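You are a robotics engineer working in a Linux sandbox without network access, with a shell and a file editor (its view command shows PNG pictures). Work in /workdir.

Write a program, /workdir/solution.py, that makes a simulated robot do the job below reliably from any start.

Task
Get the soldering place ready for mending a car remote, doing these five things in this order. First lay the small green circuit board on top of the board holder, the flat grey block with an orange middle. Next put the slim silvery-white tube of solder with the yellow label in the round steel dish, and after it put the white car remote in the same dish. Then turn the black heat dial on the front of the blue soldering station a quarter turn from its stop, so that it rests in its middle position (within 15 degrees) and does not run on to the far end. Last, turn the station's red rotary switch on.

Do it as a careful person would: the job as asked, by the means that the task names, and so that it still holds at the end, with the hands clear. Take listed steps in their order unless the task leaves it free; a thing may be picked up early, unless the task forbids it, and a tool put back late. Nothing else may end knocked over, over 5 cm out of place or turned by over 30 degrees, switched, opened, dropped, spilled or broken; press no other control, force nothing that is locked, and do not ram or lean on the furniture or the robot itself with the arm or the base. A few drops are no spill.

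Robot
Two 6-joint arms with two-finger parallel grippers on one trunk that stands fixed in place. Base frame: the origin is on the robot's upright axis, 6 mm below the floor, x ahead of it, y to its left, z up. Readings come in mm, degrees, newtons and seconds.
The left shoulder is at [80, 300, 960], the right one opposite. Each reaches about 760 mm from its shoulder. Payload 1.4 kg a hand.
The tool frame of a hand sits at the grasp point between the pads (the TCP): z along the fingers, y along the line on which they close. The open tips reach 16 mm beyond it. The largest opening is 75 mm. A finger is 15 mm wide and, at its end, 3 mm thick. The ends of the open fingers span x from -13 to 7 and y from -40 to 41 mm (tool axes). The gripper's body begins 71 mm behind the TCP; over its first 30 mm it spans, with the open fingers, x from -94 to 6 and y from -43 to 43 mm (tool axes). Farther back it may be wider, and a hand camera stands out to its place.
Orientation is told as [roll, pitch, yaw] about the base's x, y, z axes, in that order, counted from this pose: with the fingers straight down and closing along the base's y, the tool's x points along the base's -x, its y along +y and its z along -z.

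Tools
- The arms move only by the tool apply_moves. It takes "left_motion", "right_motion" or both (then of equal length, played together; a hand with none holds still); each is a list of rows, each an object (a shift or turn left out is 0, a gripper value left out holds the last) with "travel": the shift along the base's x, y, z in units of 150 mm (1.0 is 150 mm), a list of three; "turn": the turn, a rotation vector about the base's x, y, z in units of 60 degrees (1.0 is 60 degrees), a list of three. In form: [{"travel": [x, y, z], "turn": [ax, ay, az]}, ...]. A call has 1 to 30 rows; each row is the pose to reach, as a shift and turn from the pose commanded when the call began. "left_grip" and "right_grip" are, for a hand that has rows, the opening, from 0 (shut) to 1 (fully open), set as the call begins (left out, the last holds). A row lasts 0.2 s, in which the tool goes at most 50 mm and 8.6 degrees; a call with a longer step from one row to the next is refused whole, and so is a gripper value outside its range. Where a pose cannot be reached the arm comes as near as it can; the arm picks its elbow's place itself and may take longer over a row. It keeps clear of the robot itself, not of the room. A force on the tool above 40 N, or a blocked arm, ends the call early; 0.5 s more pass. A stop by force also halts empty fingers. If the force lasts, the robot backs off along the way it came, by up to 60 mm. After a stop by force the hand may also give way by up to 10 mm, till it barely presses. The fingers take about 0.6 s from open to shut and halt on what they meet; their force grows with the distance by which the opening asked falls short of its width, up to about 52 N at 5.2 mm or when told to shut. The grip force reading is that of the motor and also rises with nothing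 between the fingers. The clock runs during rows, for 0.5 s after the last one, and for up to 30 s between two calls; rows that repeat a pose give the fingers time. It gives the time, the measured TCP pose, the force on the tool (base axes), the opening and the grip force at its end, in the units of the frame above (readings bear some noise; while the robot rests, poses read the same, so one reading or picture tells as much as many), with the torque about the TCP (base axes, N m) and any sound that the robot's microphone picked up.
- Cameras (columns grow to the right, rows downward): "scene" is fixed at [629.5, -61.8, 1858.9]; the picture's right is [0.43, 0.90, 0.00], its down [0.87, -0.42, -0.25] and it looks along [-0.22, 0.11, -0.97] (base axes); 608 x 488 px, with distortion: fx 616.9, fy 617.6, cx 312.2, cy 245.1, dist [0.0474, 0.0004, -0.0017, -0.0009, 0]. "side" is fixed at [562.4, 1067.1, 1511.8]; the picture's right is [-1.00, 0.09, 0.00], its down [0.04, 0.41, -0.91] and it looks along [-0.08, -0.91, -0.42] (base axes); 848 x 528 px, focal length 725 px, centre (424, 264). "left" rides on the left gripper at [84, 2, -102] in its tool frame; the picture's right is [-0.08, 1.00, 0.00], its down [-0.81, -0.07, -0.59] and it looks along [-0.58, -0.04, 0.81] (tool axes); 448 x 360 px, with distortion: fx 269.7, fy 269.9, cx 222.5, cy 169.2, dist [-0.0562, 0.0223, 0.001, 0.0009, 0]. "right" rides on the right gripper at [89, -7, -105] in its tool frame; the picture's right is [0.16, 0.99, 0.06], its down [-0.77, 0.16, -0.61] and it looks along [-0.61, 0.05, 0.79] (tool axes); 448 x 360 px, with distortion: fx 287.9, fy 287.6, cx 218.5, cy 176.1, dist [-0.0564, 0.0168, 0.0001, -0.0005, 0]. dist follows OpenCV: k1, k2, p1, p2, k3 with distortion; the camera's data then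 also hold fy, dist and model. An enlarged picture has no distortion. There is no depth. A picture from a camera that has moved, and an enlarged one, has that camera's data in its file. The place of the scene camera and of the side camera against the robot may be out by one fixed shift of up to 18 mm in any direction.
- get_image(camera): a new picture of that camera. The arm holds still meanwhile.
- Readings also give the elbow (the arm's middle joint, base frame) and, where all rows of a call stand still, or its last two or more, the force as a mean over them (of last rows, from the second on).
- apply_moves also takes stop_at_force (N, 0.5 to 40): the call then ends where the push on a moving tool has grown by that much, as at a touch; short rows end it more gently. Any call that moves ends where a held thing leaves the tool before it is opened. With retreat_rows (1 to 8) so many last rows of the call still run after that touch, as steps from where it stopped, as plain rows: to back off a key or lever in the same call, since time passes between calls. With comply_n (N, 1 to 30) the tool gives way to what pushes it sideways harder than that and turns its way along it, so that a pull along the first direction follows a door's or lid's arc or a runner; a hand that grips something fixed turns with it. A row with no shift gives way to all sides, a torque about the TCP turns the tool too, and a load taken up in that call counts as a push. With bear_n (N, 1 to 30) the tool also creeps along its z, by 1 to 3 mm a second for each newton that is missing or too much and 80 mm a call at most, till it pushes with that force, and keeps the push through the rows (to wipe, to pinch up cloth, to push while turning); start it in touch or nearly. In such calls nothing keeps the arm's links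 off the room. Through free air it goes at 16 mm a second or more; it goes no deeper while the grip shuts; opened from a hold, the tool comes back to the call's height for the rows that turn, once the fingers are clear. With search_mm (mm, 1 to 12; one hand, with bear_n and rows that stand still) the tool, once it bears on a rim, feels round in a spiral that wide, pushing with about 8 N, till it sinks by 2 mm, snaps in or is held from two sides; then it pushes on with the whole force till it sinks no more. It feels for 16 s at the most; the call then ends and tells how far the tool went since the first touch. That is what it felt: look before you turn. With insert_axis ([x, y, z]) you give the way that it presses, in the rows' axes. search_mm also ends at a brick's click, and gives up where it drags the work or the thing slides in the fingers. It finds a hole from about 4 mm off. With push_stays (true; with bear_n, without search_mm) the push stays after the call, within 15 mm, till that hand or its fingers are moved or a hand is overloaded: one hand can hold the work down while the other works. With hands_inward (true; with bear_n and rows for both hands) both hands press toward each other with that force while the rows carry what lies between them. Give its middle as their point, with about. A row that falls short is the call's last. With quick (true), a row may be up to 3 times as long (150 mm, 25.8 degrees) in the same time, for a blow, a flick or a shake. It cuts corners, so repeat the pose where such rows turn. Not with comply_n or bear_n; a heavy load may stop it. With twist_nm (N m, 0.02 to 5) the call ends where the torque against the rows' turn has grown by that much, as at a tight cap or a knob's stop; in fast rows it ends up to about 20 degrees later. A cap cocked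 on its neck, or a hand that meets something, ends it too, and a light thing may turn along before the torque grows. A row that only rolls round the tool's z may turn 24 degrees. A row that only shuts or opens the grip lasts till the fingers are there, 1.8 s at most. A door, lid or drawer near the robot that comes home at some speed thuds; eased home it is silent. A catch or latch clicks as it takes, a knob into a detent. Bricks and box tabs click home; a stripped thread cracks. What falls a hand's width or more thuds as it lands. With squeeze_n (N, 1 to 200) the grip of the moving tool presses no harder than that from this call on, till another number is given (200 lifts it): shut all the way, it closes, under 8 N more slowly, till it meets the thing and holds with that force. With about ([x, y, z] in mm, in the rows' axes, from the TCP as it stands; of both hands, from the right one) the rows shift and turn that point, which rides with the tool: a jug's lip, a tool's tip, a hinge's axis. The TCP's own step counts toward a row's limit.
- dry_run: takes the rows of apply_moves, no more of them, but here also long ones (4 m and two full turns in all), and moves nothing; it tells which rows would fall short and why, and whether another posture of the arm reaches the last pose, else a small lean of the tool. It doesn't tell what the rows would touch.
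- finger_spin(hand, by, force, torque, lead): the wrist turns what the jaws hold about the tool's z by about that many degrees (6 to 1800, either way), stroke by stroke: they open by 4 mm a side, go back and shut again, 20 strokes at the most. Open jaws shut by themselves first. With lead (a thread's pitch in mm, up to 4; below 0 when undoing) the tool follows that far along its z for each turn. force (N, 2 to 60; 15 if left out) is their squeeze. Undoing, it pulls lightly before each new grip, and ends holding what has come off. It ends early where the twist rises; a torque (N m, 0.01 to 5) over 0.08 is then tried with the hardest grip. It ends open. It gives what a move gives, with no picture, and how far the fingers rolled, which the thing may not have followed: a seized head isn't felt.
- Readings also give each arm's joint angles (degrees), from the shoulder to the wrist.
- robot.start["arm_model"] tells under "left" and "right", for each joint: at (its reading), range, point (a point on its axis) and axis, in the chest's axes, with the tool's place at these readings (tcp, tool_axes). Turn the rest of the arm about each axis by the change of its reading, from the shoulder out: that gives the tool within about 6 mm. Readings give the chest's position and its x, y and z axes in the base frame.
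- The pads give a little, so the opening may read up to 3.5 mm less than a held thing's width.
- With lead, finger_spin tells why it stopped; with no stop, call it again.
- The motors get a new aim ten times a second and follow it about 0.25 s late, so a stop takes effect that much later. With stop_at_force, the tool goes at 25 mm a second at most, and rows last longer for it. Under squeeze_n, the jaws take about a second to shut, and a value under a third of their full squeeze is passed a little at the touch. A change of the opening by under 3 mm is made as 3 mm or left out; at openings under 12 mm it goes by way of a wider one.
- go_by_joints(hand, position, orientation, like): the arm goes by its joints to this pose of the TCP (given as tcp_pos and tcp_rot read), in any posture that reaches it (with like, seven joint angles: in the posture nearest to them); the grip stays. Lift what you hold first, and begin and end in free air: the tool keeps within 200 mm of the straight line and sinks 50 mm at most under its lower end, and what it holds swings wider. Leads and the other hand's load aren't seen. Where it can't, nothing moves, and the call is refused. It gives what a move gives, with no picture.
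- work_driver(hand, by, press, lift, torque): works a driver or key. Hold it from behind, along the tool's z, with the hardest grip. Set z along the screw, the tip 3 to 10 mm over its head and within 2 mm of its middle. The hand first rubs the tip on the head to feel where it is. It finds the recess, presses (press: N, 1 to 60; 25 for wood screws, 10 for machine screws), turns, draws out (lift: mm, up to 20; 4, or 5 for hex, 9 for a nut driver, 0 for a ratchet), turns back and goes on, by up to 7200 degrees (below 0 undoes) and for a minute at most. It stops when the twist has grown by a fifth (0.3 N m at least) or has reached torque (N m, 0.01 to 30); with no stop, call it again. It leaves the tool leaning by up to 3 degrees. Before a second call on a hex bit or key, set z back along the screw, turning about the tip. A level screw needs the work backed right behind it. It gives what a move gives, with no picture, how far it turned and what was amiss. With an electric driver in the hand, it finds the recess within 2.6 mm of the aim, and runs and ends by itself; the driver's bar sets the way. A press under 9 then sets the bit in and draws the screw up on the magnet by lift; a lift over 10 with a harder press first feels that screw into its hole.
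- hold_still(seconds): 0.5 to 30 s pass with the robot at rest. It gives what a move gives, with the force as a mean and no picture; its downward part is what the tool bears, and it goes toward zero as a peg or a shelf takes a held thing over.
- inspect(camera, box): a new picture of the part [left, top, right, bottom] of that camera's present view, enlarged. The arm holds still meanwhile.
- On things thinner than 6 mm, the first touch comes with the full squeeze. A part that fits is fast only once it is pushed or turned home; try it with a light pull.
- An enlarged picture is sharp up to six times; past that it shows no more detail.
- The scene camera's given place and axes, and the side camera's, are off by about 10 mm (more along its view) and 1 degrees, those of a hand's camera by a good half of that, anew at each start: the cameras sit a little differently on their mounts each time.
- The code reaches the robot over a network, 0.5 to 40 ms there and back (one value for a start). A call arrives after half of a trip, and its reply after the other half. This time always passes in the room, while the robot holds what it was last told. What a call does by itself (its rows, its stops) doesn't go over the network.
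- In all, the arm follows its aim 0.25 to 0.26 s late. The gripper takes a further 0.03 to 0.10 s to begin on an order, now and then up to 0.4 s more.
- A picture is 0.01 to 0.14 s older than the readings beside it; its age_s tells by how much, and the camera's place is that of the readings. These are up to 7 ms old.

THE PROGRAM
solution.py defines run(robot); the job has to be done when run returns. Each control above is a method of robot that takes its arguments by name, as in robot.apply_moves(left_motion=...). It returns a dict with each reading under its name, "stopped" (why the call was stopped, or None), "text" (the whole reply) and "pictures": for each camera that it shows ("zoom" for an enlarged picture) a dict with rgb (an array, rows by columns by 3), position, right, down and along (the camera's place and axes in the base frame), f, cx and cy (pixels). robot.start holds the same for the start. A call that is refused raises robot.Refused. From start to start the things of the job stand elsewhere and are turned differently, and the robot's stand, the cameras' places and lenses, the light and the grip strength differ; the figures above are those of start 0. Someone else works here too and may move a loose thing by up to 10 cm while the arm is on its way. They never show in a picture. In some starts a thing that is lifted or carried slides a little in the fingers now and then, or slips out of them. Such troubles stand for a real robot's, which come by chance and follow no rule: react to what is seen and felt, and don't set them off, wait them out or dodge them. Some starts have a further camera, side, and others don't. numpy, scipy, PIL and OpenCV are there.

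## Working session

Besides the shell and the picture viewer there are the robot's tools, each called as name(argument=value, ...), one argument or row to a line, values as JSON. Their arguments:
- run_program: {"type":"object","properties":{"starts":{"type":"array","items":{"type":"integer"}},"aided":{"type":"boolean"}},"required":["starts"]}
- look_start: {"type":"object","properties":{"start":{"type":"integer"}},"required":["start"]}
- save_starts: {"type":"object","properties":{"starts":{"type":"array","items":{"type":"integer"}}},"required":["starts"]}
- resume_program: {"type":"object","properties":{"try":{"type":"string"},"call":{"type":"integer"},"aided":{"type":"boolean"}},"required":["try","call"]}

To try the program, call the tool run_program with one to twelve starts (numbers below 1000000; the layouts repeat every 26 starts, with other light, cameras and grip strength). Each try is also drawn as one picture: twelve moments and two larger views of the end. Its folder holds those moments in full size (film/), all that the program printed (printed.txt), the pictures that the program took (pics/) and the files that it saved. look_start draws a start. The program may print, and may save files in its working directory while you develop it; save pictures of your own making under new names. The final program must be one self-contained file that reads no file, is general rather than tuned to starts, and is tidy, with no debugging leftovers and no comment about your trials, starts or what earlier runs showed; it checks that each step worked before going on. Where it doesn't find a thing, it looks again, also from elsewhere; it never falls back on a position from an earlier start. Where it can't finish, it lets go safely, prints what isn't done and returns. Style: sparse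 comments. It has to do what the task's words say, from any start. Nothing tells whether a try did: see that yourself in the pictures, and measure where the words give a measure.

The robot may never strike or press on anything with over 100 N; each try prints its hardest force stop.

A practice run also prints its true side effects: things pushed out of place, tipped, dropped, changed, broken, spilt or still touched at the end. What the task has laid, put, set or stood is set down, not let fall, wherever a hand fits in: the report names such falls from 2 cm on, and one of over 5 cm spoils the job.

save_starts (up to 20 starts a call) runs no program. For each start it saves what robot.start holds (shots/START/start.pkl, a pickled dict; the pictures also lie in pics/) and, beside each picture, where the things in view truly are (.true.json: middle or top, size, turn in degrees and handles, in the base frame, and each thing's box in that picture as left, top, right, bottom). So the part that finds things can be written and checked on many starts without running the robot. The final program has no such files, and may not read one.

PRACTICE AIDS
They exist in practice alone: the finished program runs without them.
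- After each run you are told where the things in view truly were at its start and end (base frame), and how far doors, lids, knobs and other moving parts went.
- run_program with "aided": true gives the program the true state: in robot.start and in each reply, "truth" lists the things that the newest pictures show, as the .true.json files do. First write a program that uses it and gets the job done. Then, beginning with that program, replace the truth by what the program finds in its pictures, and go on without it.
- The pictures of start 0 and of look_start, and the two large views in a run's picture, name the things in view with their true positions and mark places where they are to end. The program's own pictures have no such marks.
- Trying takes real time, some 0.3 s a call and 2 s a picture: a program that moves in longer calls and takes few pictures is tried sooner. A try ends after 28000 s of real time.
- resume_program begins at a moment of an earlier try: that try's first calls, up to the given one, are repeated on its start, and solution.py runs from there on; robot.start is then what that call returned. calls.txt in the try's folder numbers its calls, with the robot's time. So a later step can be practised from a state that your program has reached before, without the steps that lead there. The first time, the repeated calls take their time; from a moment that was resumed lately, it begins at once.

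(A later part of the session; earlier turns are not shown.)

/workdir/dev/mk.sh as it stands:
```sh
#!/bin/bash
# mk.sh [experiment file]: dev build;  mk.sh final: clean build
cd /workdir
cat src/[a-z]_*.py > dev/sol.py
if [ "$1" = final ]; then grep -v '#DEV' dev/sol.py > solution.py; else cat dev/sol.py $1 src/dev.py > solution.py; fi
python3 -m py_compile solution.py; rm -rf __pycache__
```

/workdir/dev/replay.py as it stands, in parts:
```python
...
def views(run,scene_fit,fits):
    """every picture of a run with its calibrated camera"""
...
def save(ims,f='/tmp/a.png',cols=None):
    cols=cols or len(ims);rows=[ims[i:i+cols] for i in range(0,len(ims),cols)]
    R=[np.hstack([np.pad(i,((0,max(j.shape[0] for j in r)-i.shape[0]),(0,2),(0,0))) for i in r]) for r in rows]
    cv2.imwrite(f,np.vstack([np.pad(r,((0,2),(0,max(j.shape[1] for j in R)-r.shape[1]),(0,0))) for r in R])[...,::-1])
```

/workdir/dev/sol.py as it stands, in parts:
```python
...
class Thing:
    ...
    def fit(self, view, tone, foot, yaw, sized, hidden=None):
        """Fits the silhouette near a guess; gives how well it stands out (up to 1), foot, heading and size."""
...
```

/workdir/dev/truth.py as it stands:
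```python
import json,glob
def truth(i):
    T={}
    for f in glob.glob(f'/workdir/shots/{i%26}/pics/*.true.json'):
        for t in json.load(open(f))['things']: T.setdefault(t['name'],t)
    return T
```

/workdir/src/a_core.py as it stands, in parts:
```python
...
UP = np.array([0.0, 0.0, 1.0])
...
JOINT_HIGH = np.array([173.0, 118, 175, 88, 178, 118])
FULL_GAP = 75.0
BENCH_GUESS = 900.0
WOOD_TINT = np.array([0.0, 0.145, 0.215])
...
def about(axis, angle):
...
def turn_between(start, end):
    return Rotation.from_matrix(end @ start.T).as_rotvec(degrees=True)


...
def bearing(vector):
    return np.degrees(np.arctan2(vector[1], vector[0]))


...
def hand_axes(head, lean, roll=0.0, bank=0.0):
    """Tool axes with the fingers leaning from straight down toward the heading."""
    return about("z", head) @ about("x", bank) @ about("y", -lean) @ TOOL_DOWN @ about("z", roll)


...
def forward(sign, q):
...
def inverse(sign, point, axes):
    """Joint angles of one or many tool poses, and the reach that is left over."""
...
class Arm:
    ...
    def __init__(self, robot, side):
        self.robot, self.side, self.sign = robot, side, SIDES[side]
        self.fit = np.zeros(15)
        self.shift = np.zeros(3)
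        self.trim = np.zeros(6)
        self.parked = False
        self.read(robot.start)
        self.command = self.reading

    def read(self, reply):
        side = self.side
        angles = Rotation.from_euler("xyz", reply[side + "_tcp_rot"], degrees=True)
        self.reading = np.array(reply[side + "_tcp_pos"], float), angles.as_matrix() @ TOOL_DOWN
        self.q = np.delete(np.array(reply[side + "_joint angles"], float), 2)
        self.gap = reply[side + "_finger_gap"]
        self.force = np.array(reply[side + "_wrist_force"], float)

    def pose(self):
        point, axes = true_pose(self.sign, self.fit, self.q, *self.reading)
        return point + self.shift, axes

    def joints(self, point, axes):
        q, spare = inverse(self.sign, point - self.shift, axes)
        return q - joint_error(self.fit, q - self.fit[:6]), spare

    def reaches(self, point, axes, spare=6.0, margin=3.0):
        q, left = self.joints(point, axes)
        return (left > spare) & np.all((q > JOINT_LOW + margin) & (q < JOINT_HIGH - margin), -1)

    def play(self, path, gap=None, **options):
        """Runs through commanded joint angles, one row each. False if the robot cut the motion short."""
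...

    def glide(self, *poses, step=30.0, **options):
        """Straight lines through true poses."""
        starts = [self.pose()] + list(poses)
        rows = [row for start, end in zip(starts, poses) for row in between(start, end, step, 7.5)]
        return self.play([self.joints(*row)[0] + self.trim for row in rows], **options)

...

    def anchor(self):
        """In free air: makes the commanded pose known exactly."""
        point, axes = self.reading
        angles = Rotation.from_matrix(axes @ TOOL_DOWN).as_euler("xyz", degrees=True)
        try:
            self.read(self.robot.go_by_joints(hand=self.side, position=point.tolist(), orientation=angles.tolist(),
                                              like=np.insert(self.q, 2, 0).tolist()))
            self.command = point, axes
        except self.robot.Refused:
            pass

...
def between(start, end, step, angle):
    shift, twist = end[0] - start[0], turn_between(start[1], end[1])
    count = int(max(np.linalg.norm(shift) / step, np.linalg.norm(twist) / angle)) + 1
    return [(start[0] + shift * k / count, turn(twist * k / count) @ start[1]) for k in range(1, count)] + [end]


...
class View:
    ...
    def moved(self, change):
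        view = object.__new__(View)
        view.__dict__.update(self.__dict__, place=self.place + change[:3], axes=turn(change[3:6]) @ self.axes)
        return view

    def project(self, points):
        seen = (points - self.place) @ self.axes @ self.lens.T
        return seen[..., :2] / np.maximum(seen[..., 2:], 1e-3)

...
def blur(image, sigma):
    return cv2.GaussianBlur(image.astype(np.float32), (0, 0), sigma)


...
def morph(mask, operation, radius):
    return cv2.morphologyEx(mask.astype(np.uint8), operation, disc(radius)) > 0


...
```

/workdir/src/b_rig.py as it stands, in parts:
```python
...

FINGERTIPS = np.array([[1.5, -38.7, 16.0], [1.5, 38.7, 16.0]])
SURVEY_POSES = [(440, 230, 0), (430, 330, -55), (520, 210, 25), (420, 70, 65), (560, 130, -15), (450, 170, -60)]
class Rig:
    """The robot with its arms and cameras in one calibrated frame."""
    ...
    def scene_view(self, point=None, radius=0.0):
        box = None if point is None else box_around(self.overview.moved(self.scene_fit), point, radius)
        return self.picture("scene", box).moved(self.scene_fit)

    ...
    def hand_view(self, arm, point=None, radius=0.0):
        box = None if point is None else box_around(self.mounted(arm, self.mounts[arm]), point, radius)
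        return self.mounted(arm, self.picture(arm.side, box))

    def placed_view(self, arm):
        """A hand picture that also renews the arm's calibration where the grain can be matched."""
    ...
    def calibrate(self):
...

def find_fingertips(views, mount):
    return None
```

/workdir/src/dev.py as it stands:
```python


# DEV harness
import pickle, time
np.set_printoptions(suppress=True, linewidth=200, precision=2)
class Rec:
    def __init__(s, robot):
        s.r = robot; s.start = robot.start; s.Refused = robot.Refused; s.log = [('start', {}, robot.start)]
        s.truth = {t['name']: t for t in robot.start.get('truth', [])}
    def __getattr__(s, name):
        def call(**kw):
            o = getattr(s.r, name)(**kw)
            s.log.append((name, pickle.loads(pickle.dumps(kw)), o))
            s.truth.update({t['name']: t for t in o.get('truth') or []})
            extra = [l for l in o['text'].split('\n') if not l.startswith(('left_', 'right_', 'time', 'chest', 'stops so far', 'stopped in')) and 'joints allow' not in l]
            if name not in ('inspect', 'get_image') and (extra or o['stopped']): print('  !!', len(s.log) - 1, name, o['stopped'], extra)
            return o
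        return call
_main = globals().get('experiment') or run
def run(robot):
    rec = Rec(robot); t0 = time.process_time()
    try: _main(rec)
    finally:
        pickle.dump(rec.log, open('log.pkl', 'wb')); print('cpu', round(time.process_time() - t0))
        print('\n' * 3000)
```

View /tmp/a.png

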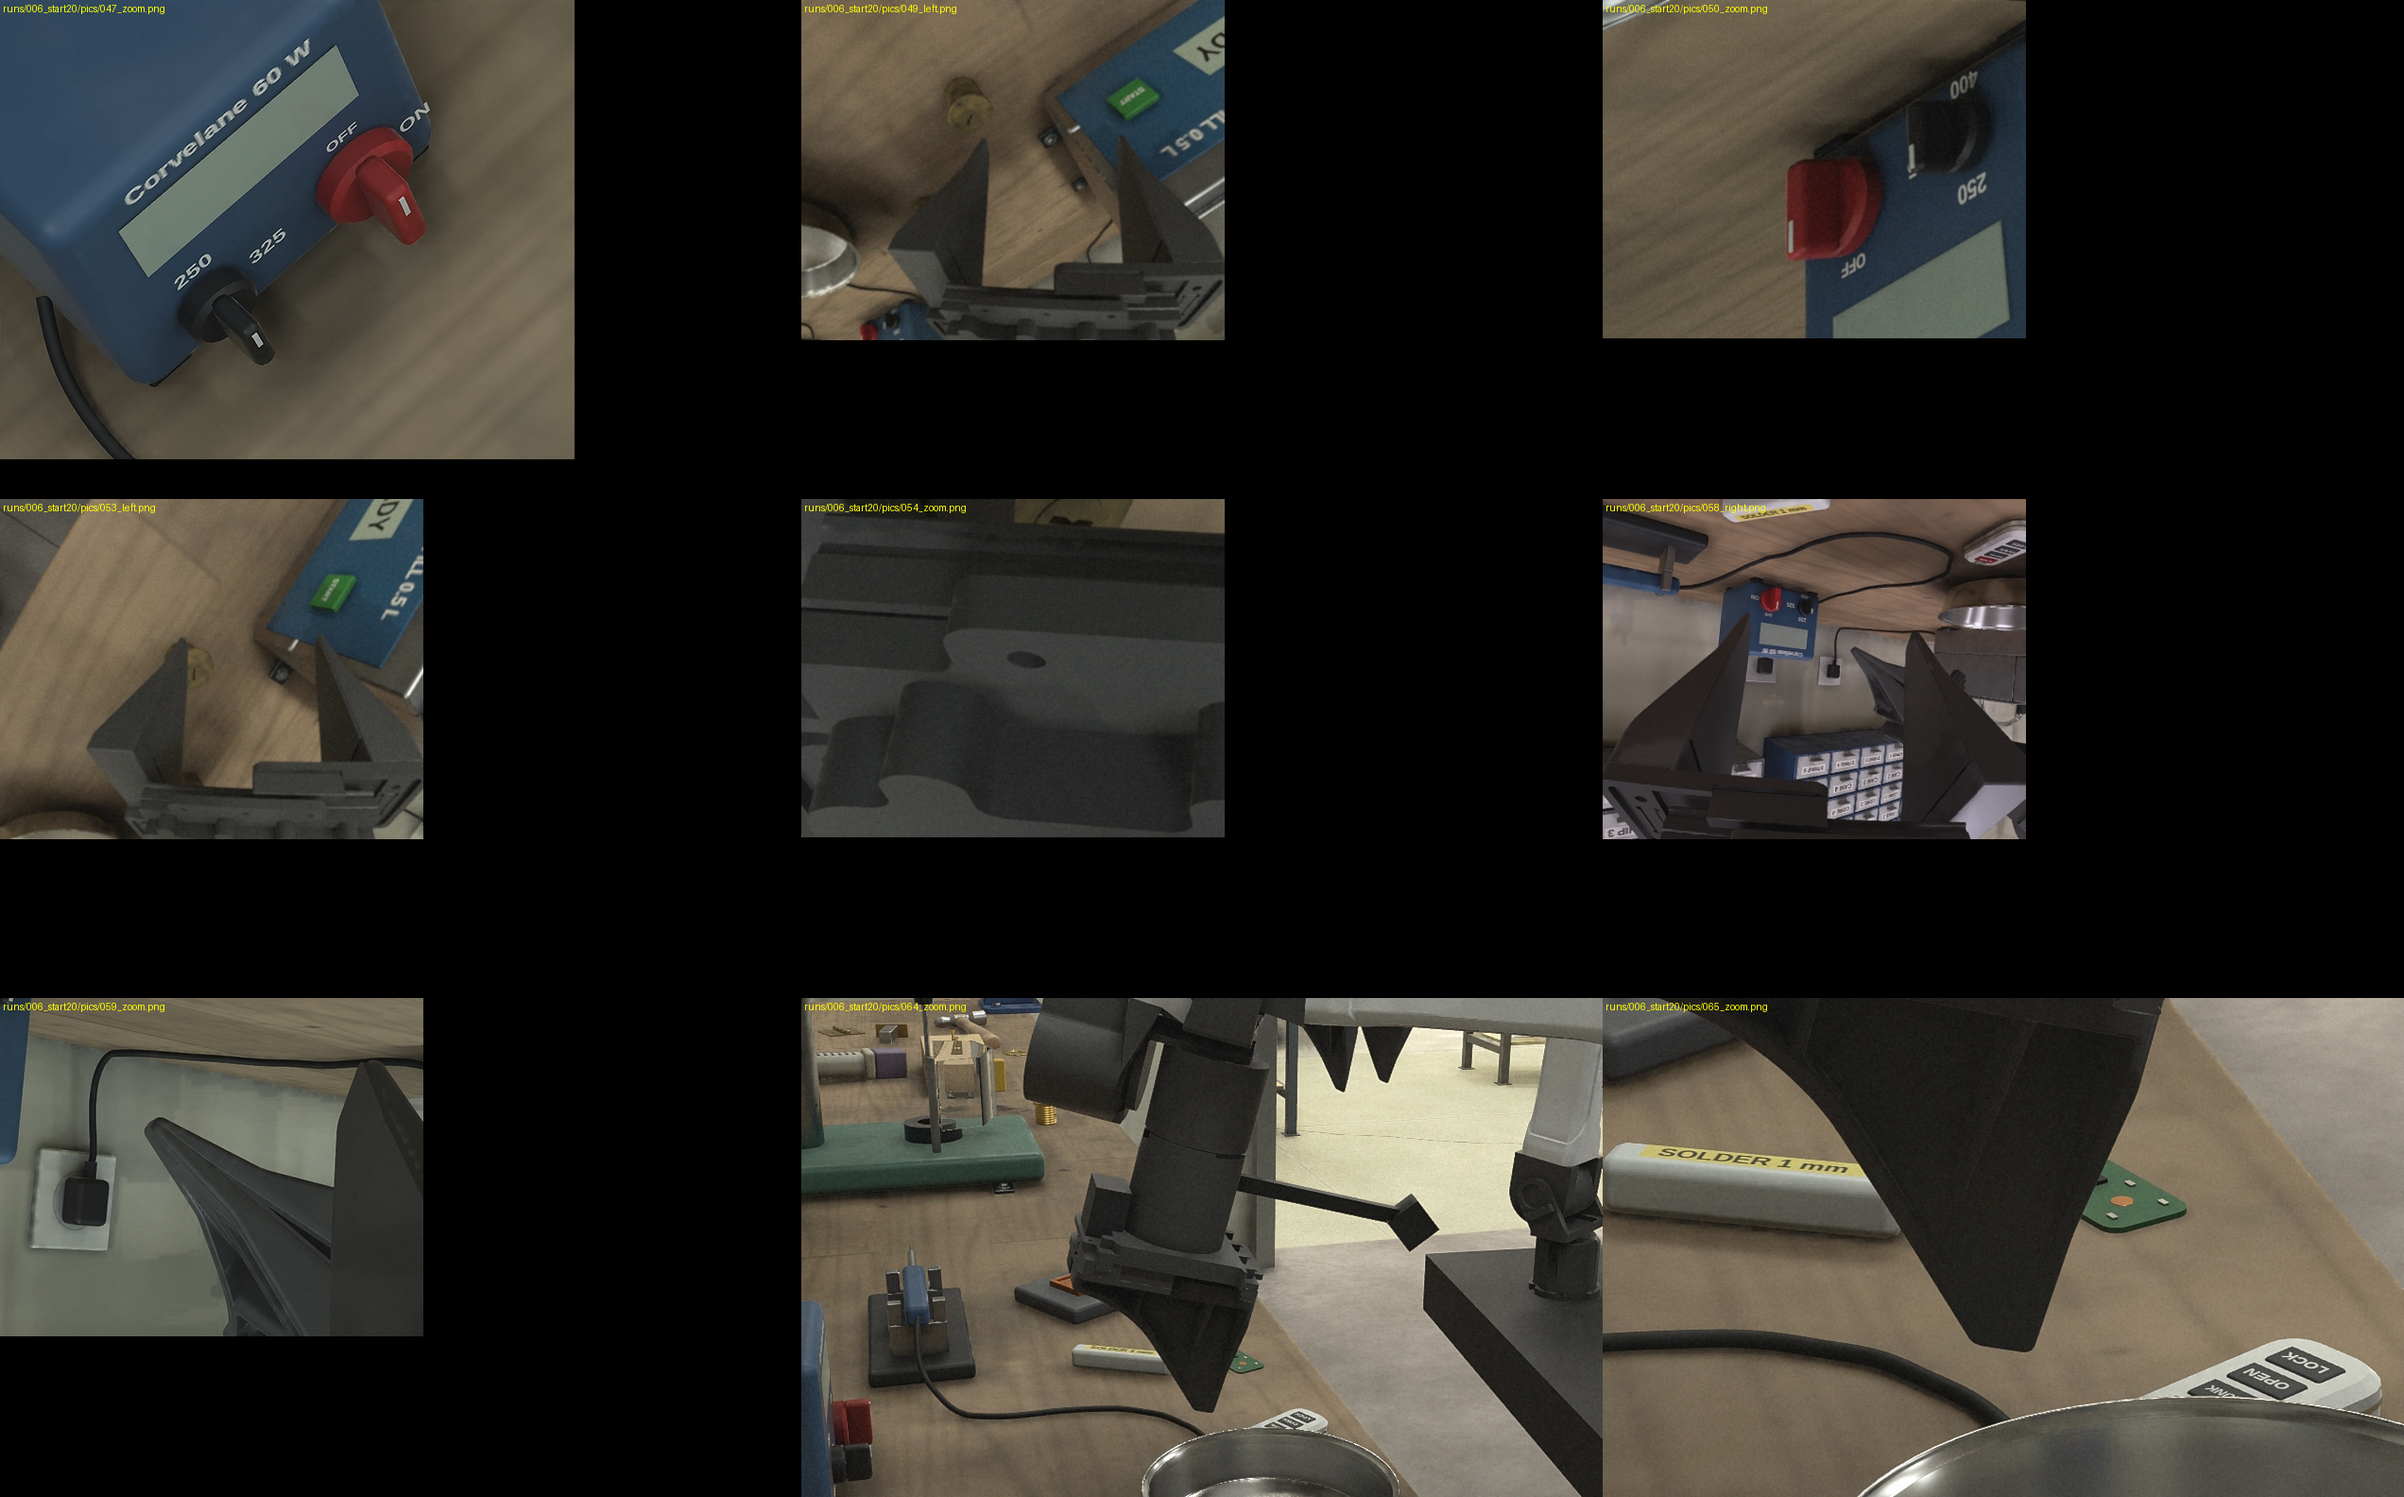

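```bash
cd /workdir && python3 - <<'E'
import re
s=open('src/a_core.py').read()
a=s.index('    def glide(self');b=s.index('    def anchor(self')
s=s[:a]+'''    def follow(self, path, learn=False, **options):
        """Runs through wanted joint angles, leading each moving joint by the lag that its friction causes."""
        last, held = self.joints(*self.pose())[0], inverse(self.sign, *self.command)[0]
        way, rows = np.zeros(6), []
        for q in path:
            moving = np.abs(q - last) > JOINT_SLACK
            way, last = np.where(moving, np.sign(q - last), way), np.where(moving, q, last)
            rows.append(np.where(way == 0, held, q + np.where(way > 0, *self.lags)))
        done = self.play(rows + rows[-1:], **options)
        if done and learn:
            lag = rows[-1] - self.joints(*self.pose())[0]
            for known, sign in zip(self.lags, (1, -1)):
                known += 0.8 * (way == sign) * (sign * np.clip(sign * lag, 0, 2.5 * JOINT_LAG) - known)
        return done

    def glide(self, *poses, step=25.0, **options):
        """Straight lines through true poses."""
        starts = [self.pose()] + list(poses)
        rows = [row for start, end in zip(starts, poses) for row in between(start, end, step, min(step, 7.0))]
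        return self.follow([self.joints(*row)[0] for row in rows], **options)

    def swing(self, point, axes, **options):
        """A move by the joints, for free air."""
        self.parked = False
        for _ in range(2):
            start, end = self.joints(*self.pose())[0], self.joints(point, axes)[0]
            poses = [forward(self.sign, q) for q in np.linspace(start, end, 11)]
            count = 10 * max(max(np.linalg.norm(b[0] - a[0]) / 38, np.linalg.norm(turn_between(a[1], b[1])) / 7.5)
                             for a, b in zip(poses, poses[1:]))
            if self.follow(np.linspace(start, end, int(count) + 2)[1:], **options) and not self.strayed():
                return
            self.anchor()

    def strayed(self):
        return np.any(np.abs(inverse(self.sign, *self.command)[0] - self.q) > 2.5 * JOINT_LAG + 0.4)

    def settle(self, point, axes, within=1.0, tries=6):
        for _ in range(tries):
            print('      settle', (self.pose()[0] - point).round(1), self.lags.round(2).tolist())  #DEV
            if np.linalg.norm(point - self.pose()[0]) < within:
                break
            self.glide((point, axes), step=5.0, learn=True)

    def grip(self, gap, rows=4, **options):
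        return self.play([inverse(self.sign, *self.command)[0]] * rows, gap=gap, **options)

'''+s[b:]
s=s.replace("        self.trim = np.zeros(6)\n","        self.lags = np.array([JOINT_LAG, -JOINT_LAG])\n")
s=s.replace("FULL_GAP = 75.0\n","JOINT_LAG = np.array([0.17, 0.7, 0.42, 0.42, 0.22, 0.22])\nJOINT_SLACK = np.array([0.05, 0.08, 0.08, 0.1, 0.1, 0.2])\nFULL_GAP = 75.0\n")
open('src/a_core.py','w').write(s)

s=open('src/b_rig.py').read()
a=s.index('def find_fingertips')
s=s[:a]+'''def find_fingertips(views, mount):
    """Pixels of the open fingers' ends, which stay dark in all views while the bench behind them changes."""
    bright = np.percentile([view.rgb[..., 0] / np.percentile(view.rgb[..., 0], 70) for view in views], 65, axis=0)
    bright = cv2.resize(blur(bright, 0.5), None, fx=4, fy=4, interpolation=cv2.INTER_CUBIC)
    expected = mount.project(FINGERTIPS)
    outward = np.cross(np.r_[expected[1] - expected[0], 0], UP)[:2]
    outward /= np.linalg.norm(outward)
    pixels = (np.dstack(np.meshgrid(*map(np.arange, bright.shape[::-1]))) - 1.5) / 4
    tips = []
    for guess in expected:
        near = np.linalg.norm(pixels - guess + 15 * outward, axis=2) < 50
        parts, _ = ndimage.label(near & morph(bright < np.percentile(bright[near], [2, 55]).mean(), cv2.MORPH_OPEN, 3))
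        finger = pixels[parts == np.bincount(parts.ravel(), parts.ravel() > 0).argmax()]
        tips.append(finger[finger @ outward > np.max(finger @ outward) - 3].mean(0))
    off = tips - expected
    print('   tips', off.round(1).tolist())  #DEV
    return np.array(tips) if np.abs(off).max() < 25 and np.abs(off[0] - off[1]).max() < 11 else None


'''
s=s.replace("[[1.5, -38.7, 16.0], [1.5, 38.7, 16.0]]","[[4.5, -38.7, 15.0], [4.5, 38.7, 15.0]]")
open('src/b_rig.py','w').write(s)

s=open('src/dev.py').read()
s=s.replace("_main =",'''class _P(pickle.Pickler):
    def persistent_id(s, o):
        if isinstance(o, Rec): return 'ROBOT'
        n = getattr(o, '__name__', None) if callable(o) else None
        if isinstance(n, str) and globals().get(n) is o and getattr(o, '__module__', None) == Rec.__module__: return n
def checkpoint(robot, state, tag=''):
    print('checkpoint', tag, len(robot.log) - 1)
    _P(open(f'ckpt_{tag}.pkl', 'wb')).dump(state)
def restore(robot, path):
    class U(pickle.Unpickler):
        def persistent_load(s, n): return robot if n == 'ROBOT' else globals()[n]
    return U(open(path, 'rb')).load()
_main =''')
open('src/dev.py','w').write(s)
E
cat > dev/e2.py <<'E'
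def experiment(robot):
    rig=Rig(robot); rig.calibrate()
    T=robot.truth; L,R=rig.arms
    d=np.array(T['soldering heat dial']['pivot']);s=np.array(T['soldering station switch']['pivot']);m=(d+s)/2
    rig.scene_view(m+[40,0,20],120)
    L.swing(np.array([400,200,rig.bench+130.]),hand_axes(-15,25))
    for off,hd,lean,roll in [([-130,0,95],-15,35,0),([-80,20,75],-15,40,0),([-70,30,40],-15,55,60),([-70,0,50],-10,60,90),([-70,0,50],-20,60,-90),([-60,29,45],0,45,0)]:
        p=m+off;Rm=hand_axes(hd,lean,roll)
        print('reach',L.reaches(p,Rm))
        if not L.reaches(p,Rm): continue
        L.swing(p,Rm); L.settle(p,Rm,.5)
        rig.placed_view(L); rig.hand_view(L,m+[0,0,15],60)
    checkpoint(robot,rig,'a')
E
dev/mk.sh dev/e2.py; cd dev; python3 - <<'E'
from replay import *
from truth import truth
for run in ('006_start5','006_start20'):
    _,sf,fits=pickle.load(open(f'../runs/{run}/steps.pkl','rb'))
    rig,V=views(run,sf,fits)
    for a in rig.arms:
        vs=[v for v in V if v.cam==a.side][:6]
        t=find_fingertips(vs,rig.mounts[a]); print(t, rig.mounts[a].moved(a.fit[9:]).project(FINGERTIPS))
import json,glob
for i in range(0,36,3):
    T={}
    for f in glob.glob(f'/workdir/shots/{i}/pics/*.true.json'):
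        for t in json.load(open(f))['things']: T.setdefault(t['name'],t)
    d,s=T['soldering heat dial'],T['soldering station switch']
    print(i,(np.array(s['pivot'])-d['pivot'])@about('z',bearing(d['axis'])),d['pivot'][2]-T['board holder']['foot_top_z'][0],d['now'],s['now'],pickle.load(open(f'../shots/{i}/start.pkl','rb'))['pictures']['scene']['position'])
E
```

```text
   tips [[-11.7, 16.3], [0.5, 16.0]]
None [[157.62 154.22]
 [320.8  144.14]]
   tips [[-6.7, -5.0], [-3.3, -6.0]]
[[174.66 137.78]
 [341.84 144.09]] [[176.56 140.23]
 [340.21 146.8 ]]
   tips [[5.6, -2.2], [-2.2, -1.8]]
[[192.08 148.3 ]
 [340.4  144.78]] [[193.39 152.09]
 [339.85 148.39]]
   tips [[-4.9, -5.3], [-8.9, -4.0]]
[[150.95 121.55]
 [332.11 140.58]] [[151.08 127.43]
 [329.84 144.62]]
0 [  0. -58.   0.] 30.0 0.0 0.0 [ 629.5  -61.8 1858.9]
3 [ -0.64 -58.13   0.  ] 30.0 0.0 0.0 [ 528.9  324.5 1836.3]
6 [ -0.1  -58.08   0.  ] 30.0 0.0 0.0 [ 332.4 -297.8 1857.9]
9 [ -0.26 -58.03   0.  ] 30.0 0.0 0.0 [ 403.    51.8 1857.3]
12 [ -0.1  -58.08   0.  ] 30.0 0.0 0.0 [ 365.1  -20.  1964.2]
15 [ -0.36 -58.21   0.  ] 30.0 0.0 0.0 [ 442.    70.4 1870.4]
18 [  0.87 -57.31   0.  ] 30.0 0.0 0.0 [ 665.3  -44.6 1893.9]
21 [  0.36 -58.21   0.  ] 30.0 0.0 0.0 [ 384.2 -230.1 1841.4]
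24 [ -0.48 -58.08   0.  ] 30.0 0.0 0.0 [ 712.2  232.6 1861.4]
27 [ -0.06 -58.14   0.  ] 30.0 0.0 0.0 [ 137.8 -128.8 1826. ]
30 [  0.16 -58.01   0.  ] 30.0 0.0 0.0 [ 564.3 -225.7 1864.3]
33 [ -0.2  -58.31   0.  ] 30.0 0.0 0.0 [ 500.3  236.9 1839.1]
```

run_program(
  starts=[20],
  aided=true,
)

```text
start 20: the program ran to its end; ended at 97 s after 66 calls; force stops 0; side effects: key dish was pushed out of place; picture: runs/007_start20/film.png
truly, at the start (base frame, mm): remote circuit board middle [429.0, -81.0, 899.0], turned 115.0 degrees; board holder middle [534.0, -244.0, 908.0], turned 37.0 degrees; solder dispenser middle [503.0, -75.0, 906.0], turned 157.0 degrees; steel parts dish middle [456.0, 198.0, 919.0], turned -87.0 degrees; car remote middle [421.0, 64.0, 905.0], turned -146.0 degrees; soldering heat dial middle [705.0, 106.0, 928.0], turned to 0.0 degrees (shut 0.0, open 180.0); soldering station switch middle [710.0, 48.0, 928.0], turned to 0.0 degrees (shut 0.0, open 90.0); grimy lock cylinder middle [440.0, 424.0, 914.0], turned 36.0 degrees; service bench pliers drawer middle [569.0, -329.0, 787.0], slid to 0.0 (shut 0.0, open 320.0); grimy lock cylinder middle [532.0, 321.0, 914.0], turned 97.0 degrees; service bench drivers drawer middle [500.0, 413.0, 787.0], slid to 0.0 (shut 0.0, open 320.0); ultrasonic cleaner lid middle [582.0, 599.0, 1052.0], turned to -0.0 degrees (shut 0.0, open 95.0); iron rest middle [680.0, -166.0, 927.0], turned -85.0 degrees; soldering iron middle [681.0, -181.0, 947.0], turned -85.0 degrees
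truly, at the end (base frame, mm): remote circuit board middle [429.0, -81.0, 899.0], turned 115.0 degrees; board holder middle [534.0, -244.0, 908.0], turned 37.0 degrees; solder dispenser middle [503.0, -75.0, 906.0], turned 157.0 degrees; steel parts dish middle [481.0, 208.0, 919.0], turned -124.0 degrees; car remote middle [421.0, 64.0, 905.0], turned -146.0 degrees; soldering heat dial middle [705.0, 106.0, 928.0], turned to 0.0 degrees (shut 0.0, open 180.0); soldering station switch middle [710.0, 48.0, 928.0], turned to 0.0 degrees (shut 0.0, open 90.0); soldering iron lead middle [590.0, 65.0, 905.0]; soldering station middle [777.0, 84.0, 953.0], turned -85.0 degrees; soldering iron middle [681.0, -181.0, 947.0], turned -85.0 degrees; iron rest middle [680.0, -166.0, 927.0], turned -85.0 degrees; grimy lock cylinder middle [532.0, 321.0, 914.0], turned 97.0 degrees; soldering station cord middle [928.0, 184.0, 918.0]; shell one drawer middle [942.0, 120.0, 1239.0], slid to 0.0 (shut 0.0, open 110.0); shell two drawer middle [951.0, 20.0, 1239.0], slid to 0.0 (shut 0.0, open 110.0); grimy lock cylinder middle [440.0, 424.0, 914.0], turned 36.0 degrees
truly, parts that move: soldering heat dial turns from 0 (shut) to 180 (open) degrees: 0 at the start, 0 to 0 on the way, 0 at the end; soldering station switch turns from 0 (shut) to 90 (open) degrees: 0 at the start, 0 to 0 on the way, 0 at the end; service bench pliers drawer slides from 0 (shut) to 320 (open) mm: 0 at the start, 0 to 0 on the way, 0 at the end; service bench drivers drawer slides from 0 (shut) to 320 (open) mm: 0 at the start, 0 to 0 on the way, 0 at the end; ultrasonic cleaner lid turns from 0 (shut) to 95 (open) degrees: -0 at the start, -0 to -0 on the way, -0 at the end; shell one drawer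 slides from 0 (shut) to 110 (open) mm: 0 at the start, 0 to 0 on the way, 0 at the end; ultrasonic start key slides from 0 (shut) to 3 (open) mm: -0 at the start, -0 to -0 on the way, -0 at the end; shell two drawer slides from 0 (shut) to 110 (open) mm: 0 at the start, 0 to 0 on the way, 0 at the end
```

```bash
cd /workdir && grep -v '^$' runs/007_start20/printed.txt | cut -c1-210; ls runs/007_start20; cd dev; python3 - <<'E'
from replay import *
ims=[]
for run in ('006_start5','006_start20'):
    _,sf,fits=pickle.load(open(f'../runs/{run}/steps.pkl','rb'))
    rig,V=views(run,sf,fits)
    for a in rig.arms:
        vs=[v for v in V if v.cam==a.side][:6]
        b=np.percentile([view.rgb[..., 0] / np.percentile(view.rgb[..., 0], 70) for view in vs], 65, axis=0)
        ims.append(cv2.resize(np.dstack([np.clip(b*200,0,255).astype(np.uint8)]*3)[100:230,110:400],None,fx=2,fy=2))
save(ims,cols=2)
E
```

```text
   match left True [    0.82     0.69 19254.  ] [ 0.4  9.6 18.3  2.4 -0.8 -4.1]
   match left True [    0.81     0.74 19171.  ] [ 0.9  8.9 -1.  -0.1  0.2 -0. ]
   match left False [    0.81     0.71 26566.  ] [-1.  -1.5 -2.4  0.6  0.   0.1]
   match left False [    0.82     0.71 20327.  ] [ 1.1 -7.4 -1.   0.5  0.2 -0.1]
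   match left False [    0.85     0.74 22557.  ] [-1.   2.   0.6  0.4 -0.  -0. ]
   match left False [    0.79     0.71 13195.  ] [ 1.7 -0.2  2.5  0.7  0.2 -0.1]
   tips [[5.5, -2.2], [-2.2, -2.0]]
   match right True [    0.9      0.87 21487.  ] [-2.9  5.1  6.4 -0.6  0.1  0.9]
   match right True [    0.89     0.87 21573.  ] [-0.3 -3.2 -0.5  0.5  0.2  0.3]
   match right False [    0.89     0.85 16288.  ] [-0.2  0.8 -0.9 -0.3  0.2 -0.1]
   match right False [    0.88     0.86 20310.  ] [ 1.7  3.2 -3.2 -0.5 -0.1 -0. ]
   match right False [    0.88     0.86 11750.  ] [ 0.  -0.2  0.7 -0.3  0.2  0.1]
   match right False [    0.91     0.89 18360.  ] [ 2.8  0.2  0.4 -0.1  0.3  0.2]
   tips [[-4.9, -5.3], [-8.9, -4.1]]
scene [  6.58   2.81 -32.49  -0.07   0.4   -0.33  -3.88] bench 896.1240445371943 [0.8, 0.36, -0.47, 0.05, 2.11, -3.94, 0.02, -0.08, 0.02, 4.39, -0.22, -7.75, 0.18, -0.15, 0.11] [0.23, 0.41, -0.63, 0.79, 0.47, -
       [340.32, 144.6 ]]), array([[150.89, 121.52],
       [332.12, 140.57]])]
reach False
reach False
reach True
      settle [ 0.6  0.8 -1. ] [[0.17, 0.7, 0.42, 0.42, 0.22, 0.22], [-0.17, -0.7, -0.42, -0.42, -0.22, -0.22]]
      settle [ 1.1  1.  -0.5] [[0.3, 0.7, 0.31, 0.42, 0.36, 0.22], [-0.17, -0.76, -0.42, -0.13, -0.22, -0.04]]
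      settle [-1.2 -0.2 -1.8] [[0.21, 0.7, 0.31, 0.18, 0.19, 0.07], [-0.17, -0.76, -0.44, -0.13, -0.22, -0.04]]
      settle [0.8 0.8 0.1] [[0.21, 0.7, 0.31, 0.18, 0.19, 0.07], [-0.12, -0.76, -0.44, -0.03, -0.34, -0.04]]
      settle [ 0.5 -1.6  0.8] [[0.16, 0.7, 0.31, 0.39, 0.19, 0.07], [-0.12, -0.77, -0.44, -0.03, -0.16, -0.05]]
      settle [ 0.7  1.  -0. ] [[0.16, 0.7, 0.31, 0.52, 0.19, 0.07], [-0.03, -0.77, -0.44, -0.03, -0.16, -0.05]]
   match left False [    0.76     0.71 12277.  ] [-0.1  3.  -0.4  0.6  0.4  0.3]
   shift [ 0.5  2.  -0.8]
reach True
      settle [ 0.3 -0.4 -1.7] [[0.08, 0.7, 0.31, 0.6, 0.19, 0.07], [-0.03, -0.77, -0.44, -0.03, -0.16, -0.05]]
      settle [ 0.  -0.  -1.8] [[0.08, 0.7, 0.65, 0.6, 0.19, 0.07], [-0.03, -1.0, -0.44, -0.47, -0.16, -0.37]]
      settle [-0.5  0.6 -2. ] [[0.08, 0.7, 0.2, 0.6, 0.19, 0.07], [-0.03, -0.97, -0.44, -0.09, -0.16, -0.21]]
      settle [-0.5  1.  -0.2] [[0.08, 0.7, 0.2, 0.44, 0.19, 0.21], [-0.03, -0.97, -0.55, -0.09, -0.16, -0.21]]
      settle [ 1.3 -0.   2.2] [[0.12, 0.69, 0.2, 0.44, 0.19, 0.21], [-0.03, -0.97, -0.47, -0.02, -0.16, -0.21]]
      settle [-0.2  0.8 -1. ] [[0.12, 0.69, 0.04, 0.51, 0.19, 0.21], [-0.03, -0.97, -0.47, -0.02, -0.16, -0.21]]
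   match left False [    0.8      0.71 16165.  ] [ 0.6 -0.1  2.   0.4  0.2  0. ]
   shift [0.7 1.6 0.3]
reach True
      settle [ 0.2 -0.5  1. ] [[0.13, 0.69, 0.04, 0.51, 0.19, 0.21], [-0.03, -0.97, -0.51, -0.02, -0.16, -0.21]]
      settle [ 0.2 -0.5  1.1] [[0.13, 0.69, 0.23, 0.51, 0.32, 0.21], [-0.03, -0.97, -0.51, -0.02, -0.16, -0.21]]
      settle [ 0.2 -0.1  1.9] [[0.13, 0.69, 0.43, 0.51, 0.43, 0.21], [-0.03, -0.97, -0.51, -0.19, -0.16, -0.21]]
      settle [ 0.2 -0.   1.2] [[0.13, 0.69, 0.65, 0.51, 0.53, 0.21], [-0.03, -0.97, -0.51, -0.41, -0.16, -0.21]]
      settle [0.3 0.7 0.4] [[0.13, 0.69, 0.81, 0.51, 0.44, 0.21], [-0.03, -0.97, -0.51, -0.65, -0.16, -0.21]]
      settle [-1.4 -0.5 -1.6] [[0.13, 0.69, 0.33, 0.51, 0.44, 0.21], [-0.03, -0.97, -0.51, -0.26, -0.11, -0.21]]
   match left False [    0.76     0.68 11522.  ] [-2.3 -4.7 -0.1  0.3  0.3  0.2]
   shift [-1.4 -1.6  0.3]
reach False
checkpoint a 66
cpu 20
calls.txt
ckpt_a.pkl
film
film.png
log.pkl
pics
printed.txt
solution.py
```

View /tmp/a.png

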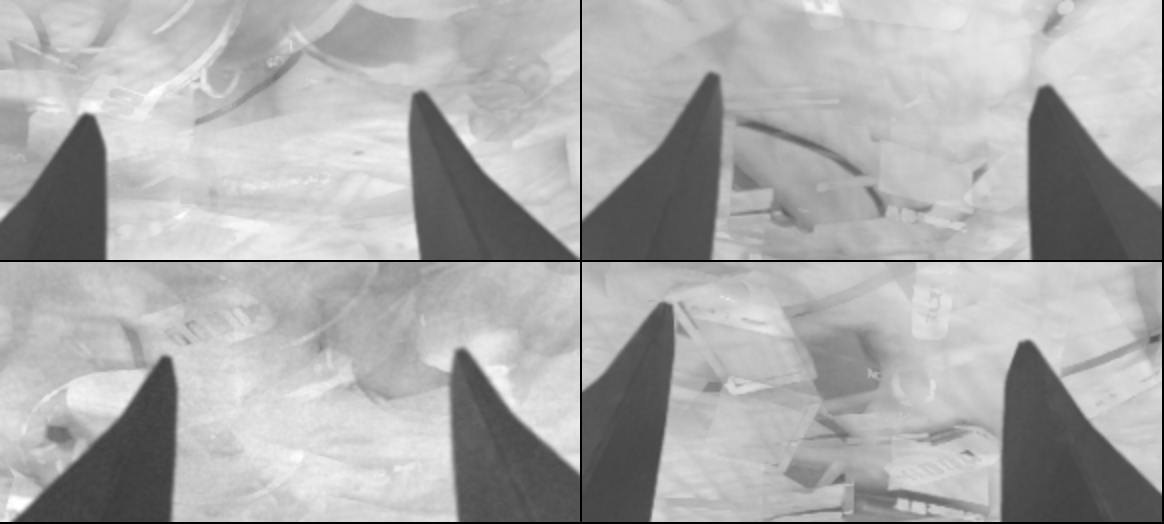

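View /workdir/runs/007_start20/film.png

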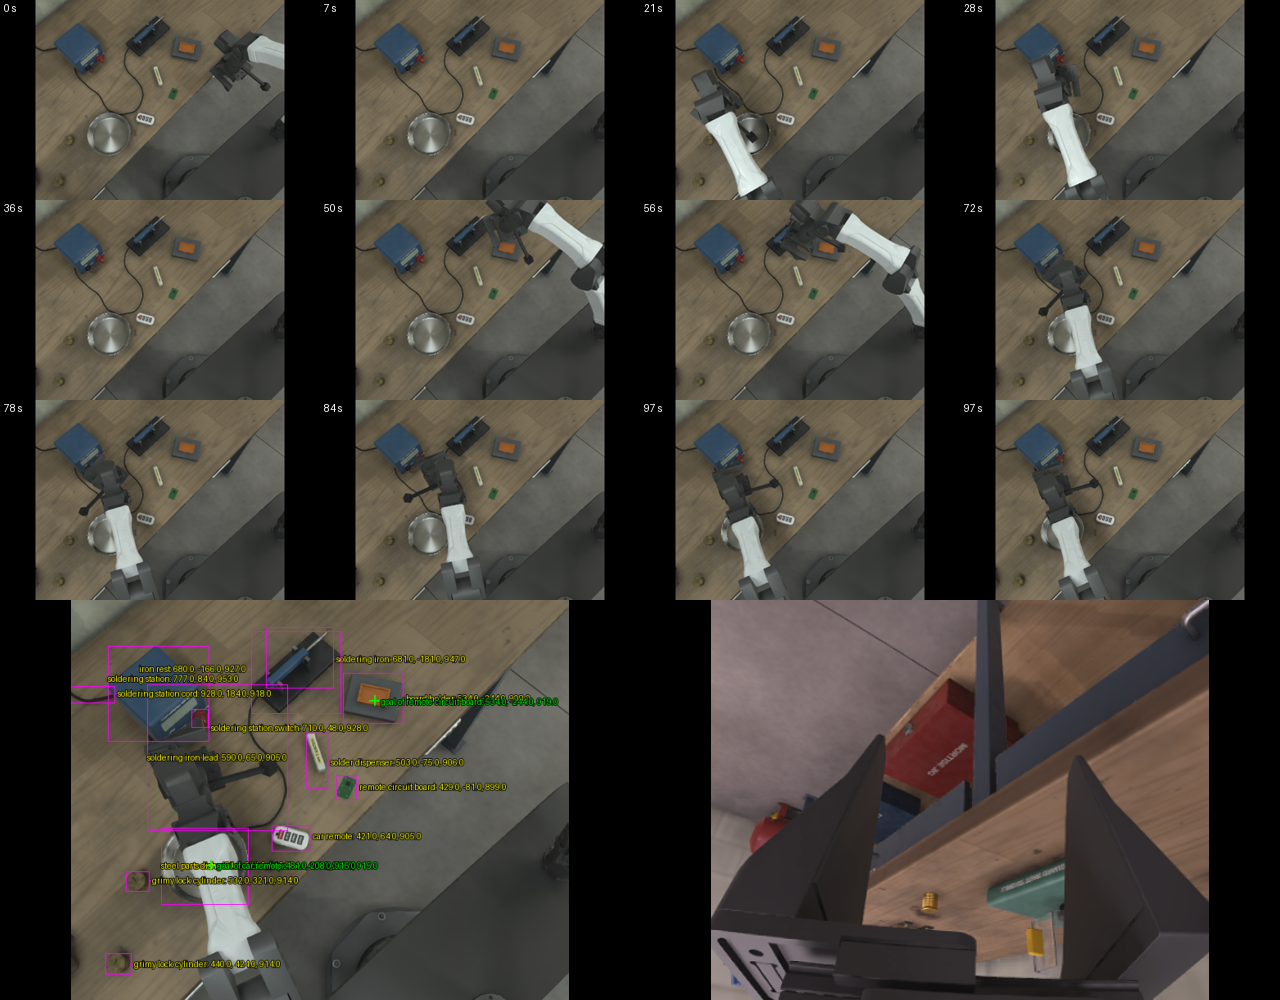

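```bash
cd /workdir/dev && cat >> replay.py <<'E'
def restore(run,tag):
    import sol
    class U(pickle.Unpickler):
        def persistent_load(s,n): return None if n=='ROBOT' else getattr(sol,n)
    return U(open(f'/workdir/runs/{run}/ckpt_{tag}.pkl','rb')).load()
E
python3 - <<'E'
from replay import *
im=np.full((500,1500,3),255,np.uint8)
for r,run in enumerate(('006_start5','006_start20')):
    out,_,_=pickle.load(open(f'../runs/{run}/steps.pkl','rb'))
    C=np.array([o[0] for o in out]);Q=np.array([o[1] for o in out])
    for j in range(6):
        x0,y0=125+250*j,125+250*r
        cv2.line(im,(x0-120,y0),(x0+120,y0),(0,0,0));cv2.line(im,(x0,y0-120),(x0,y0+120),(0,0,0))
        for k in range(1,80):
            if k==40: continue
            m=np.median((C-Q)[k//40*40:k//40*40+40,j]) if 0 else 0
            cv2.circle(im,(int(x0+np.clip((Q[k,j]-Q[k-1,j])*60,-120,120)),int(y0-np.clip((C[k,j]-Q[k,j]-m)*90,-120,120))),2,(255,0,0) if k<40 else (0,0,255),-1)
rig=restore('007_start20','a');_,V=views('007_start20',rig.scene_fit,[a.fit for a in rig.arms])
save([v.rgb for v in V[-6::2]]+[v.rgb for v in V[-5::2]]+[im],cols=3)
E
```

```text
(no output)
```

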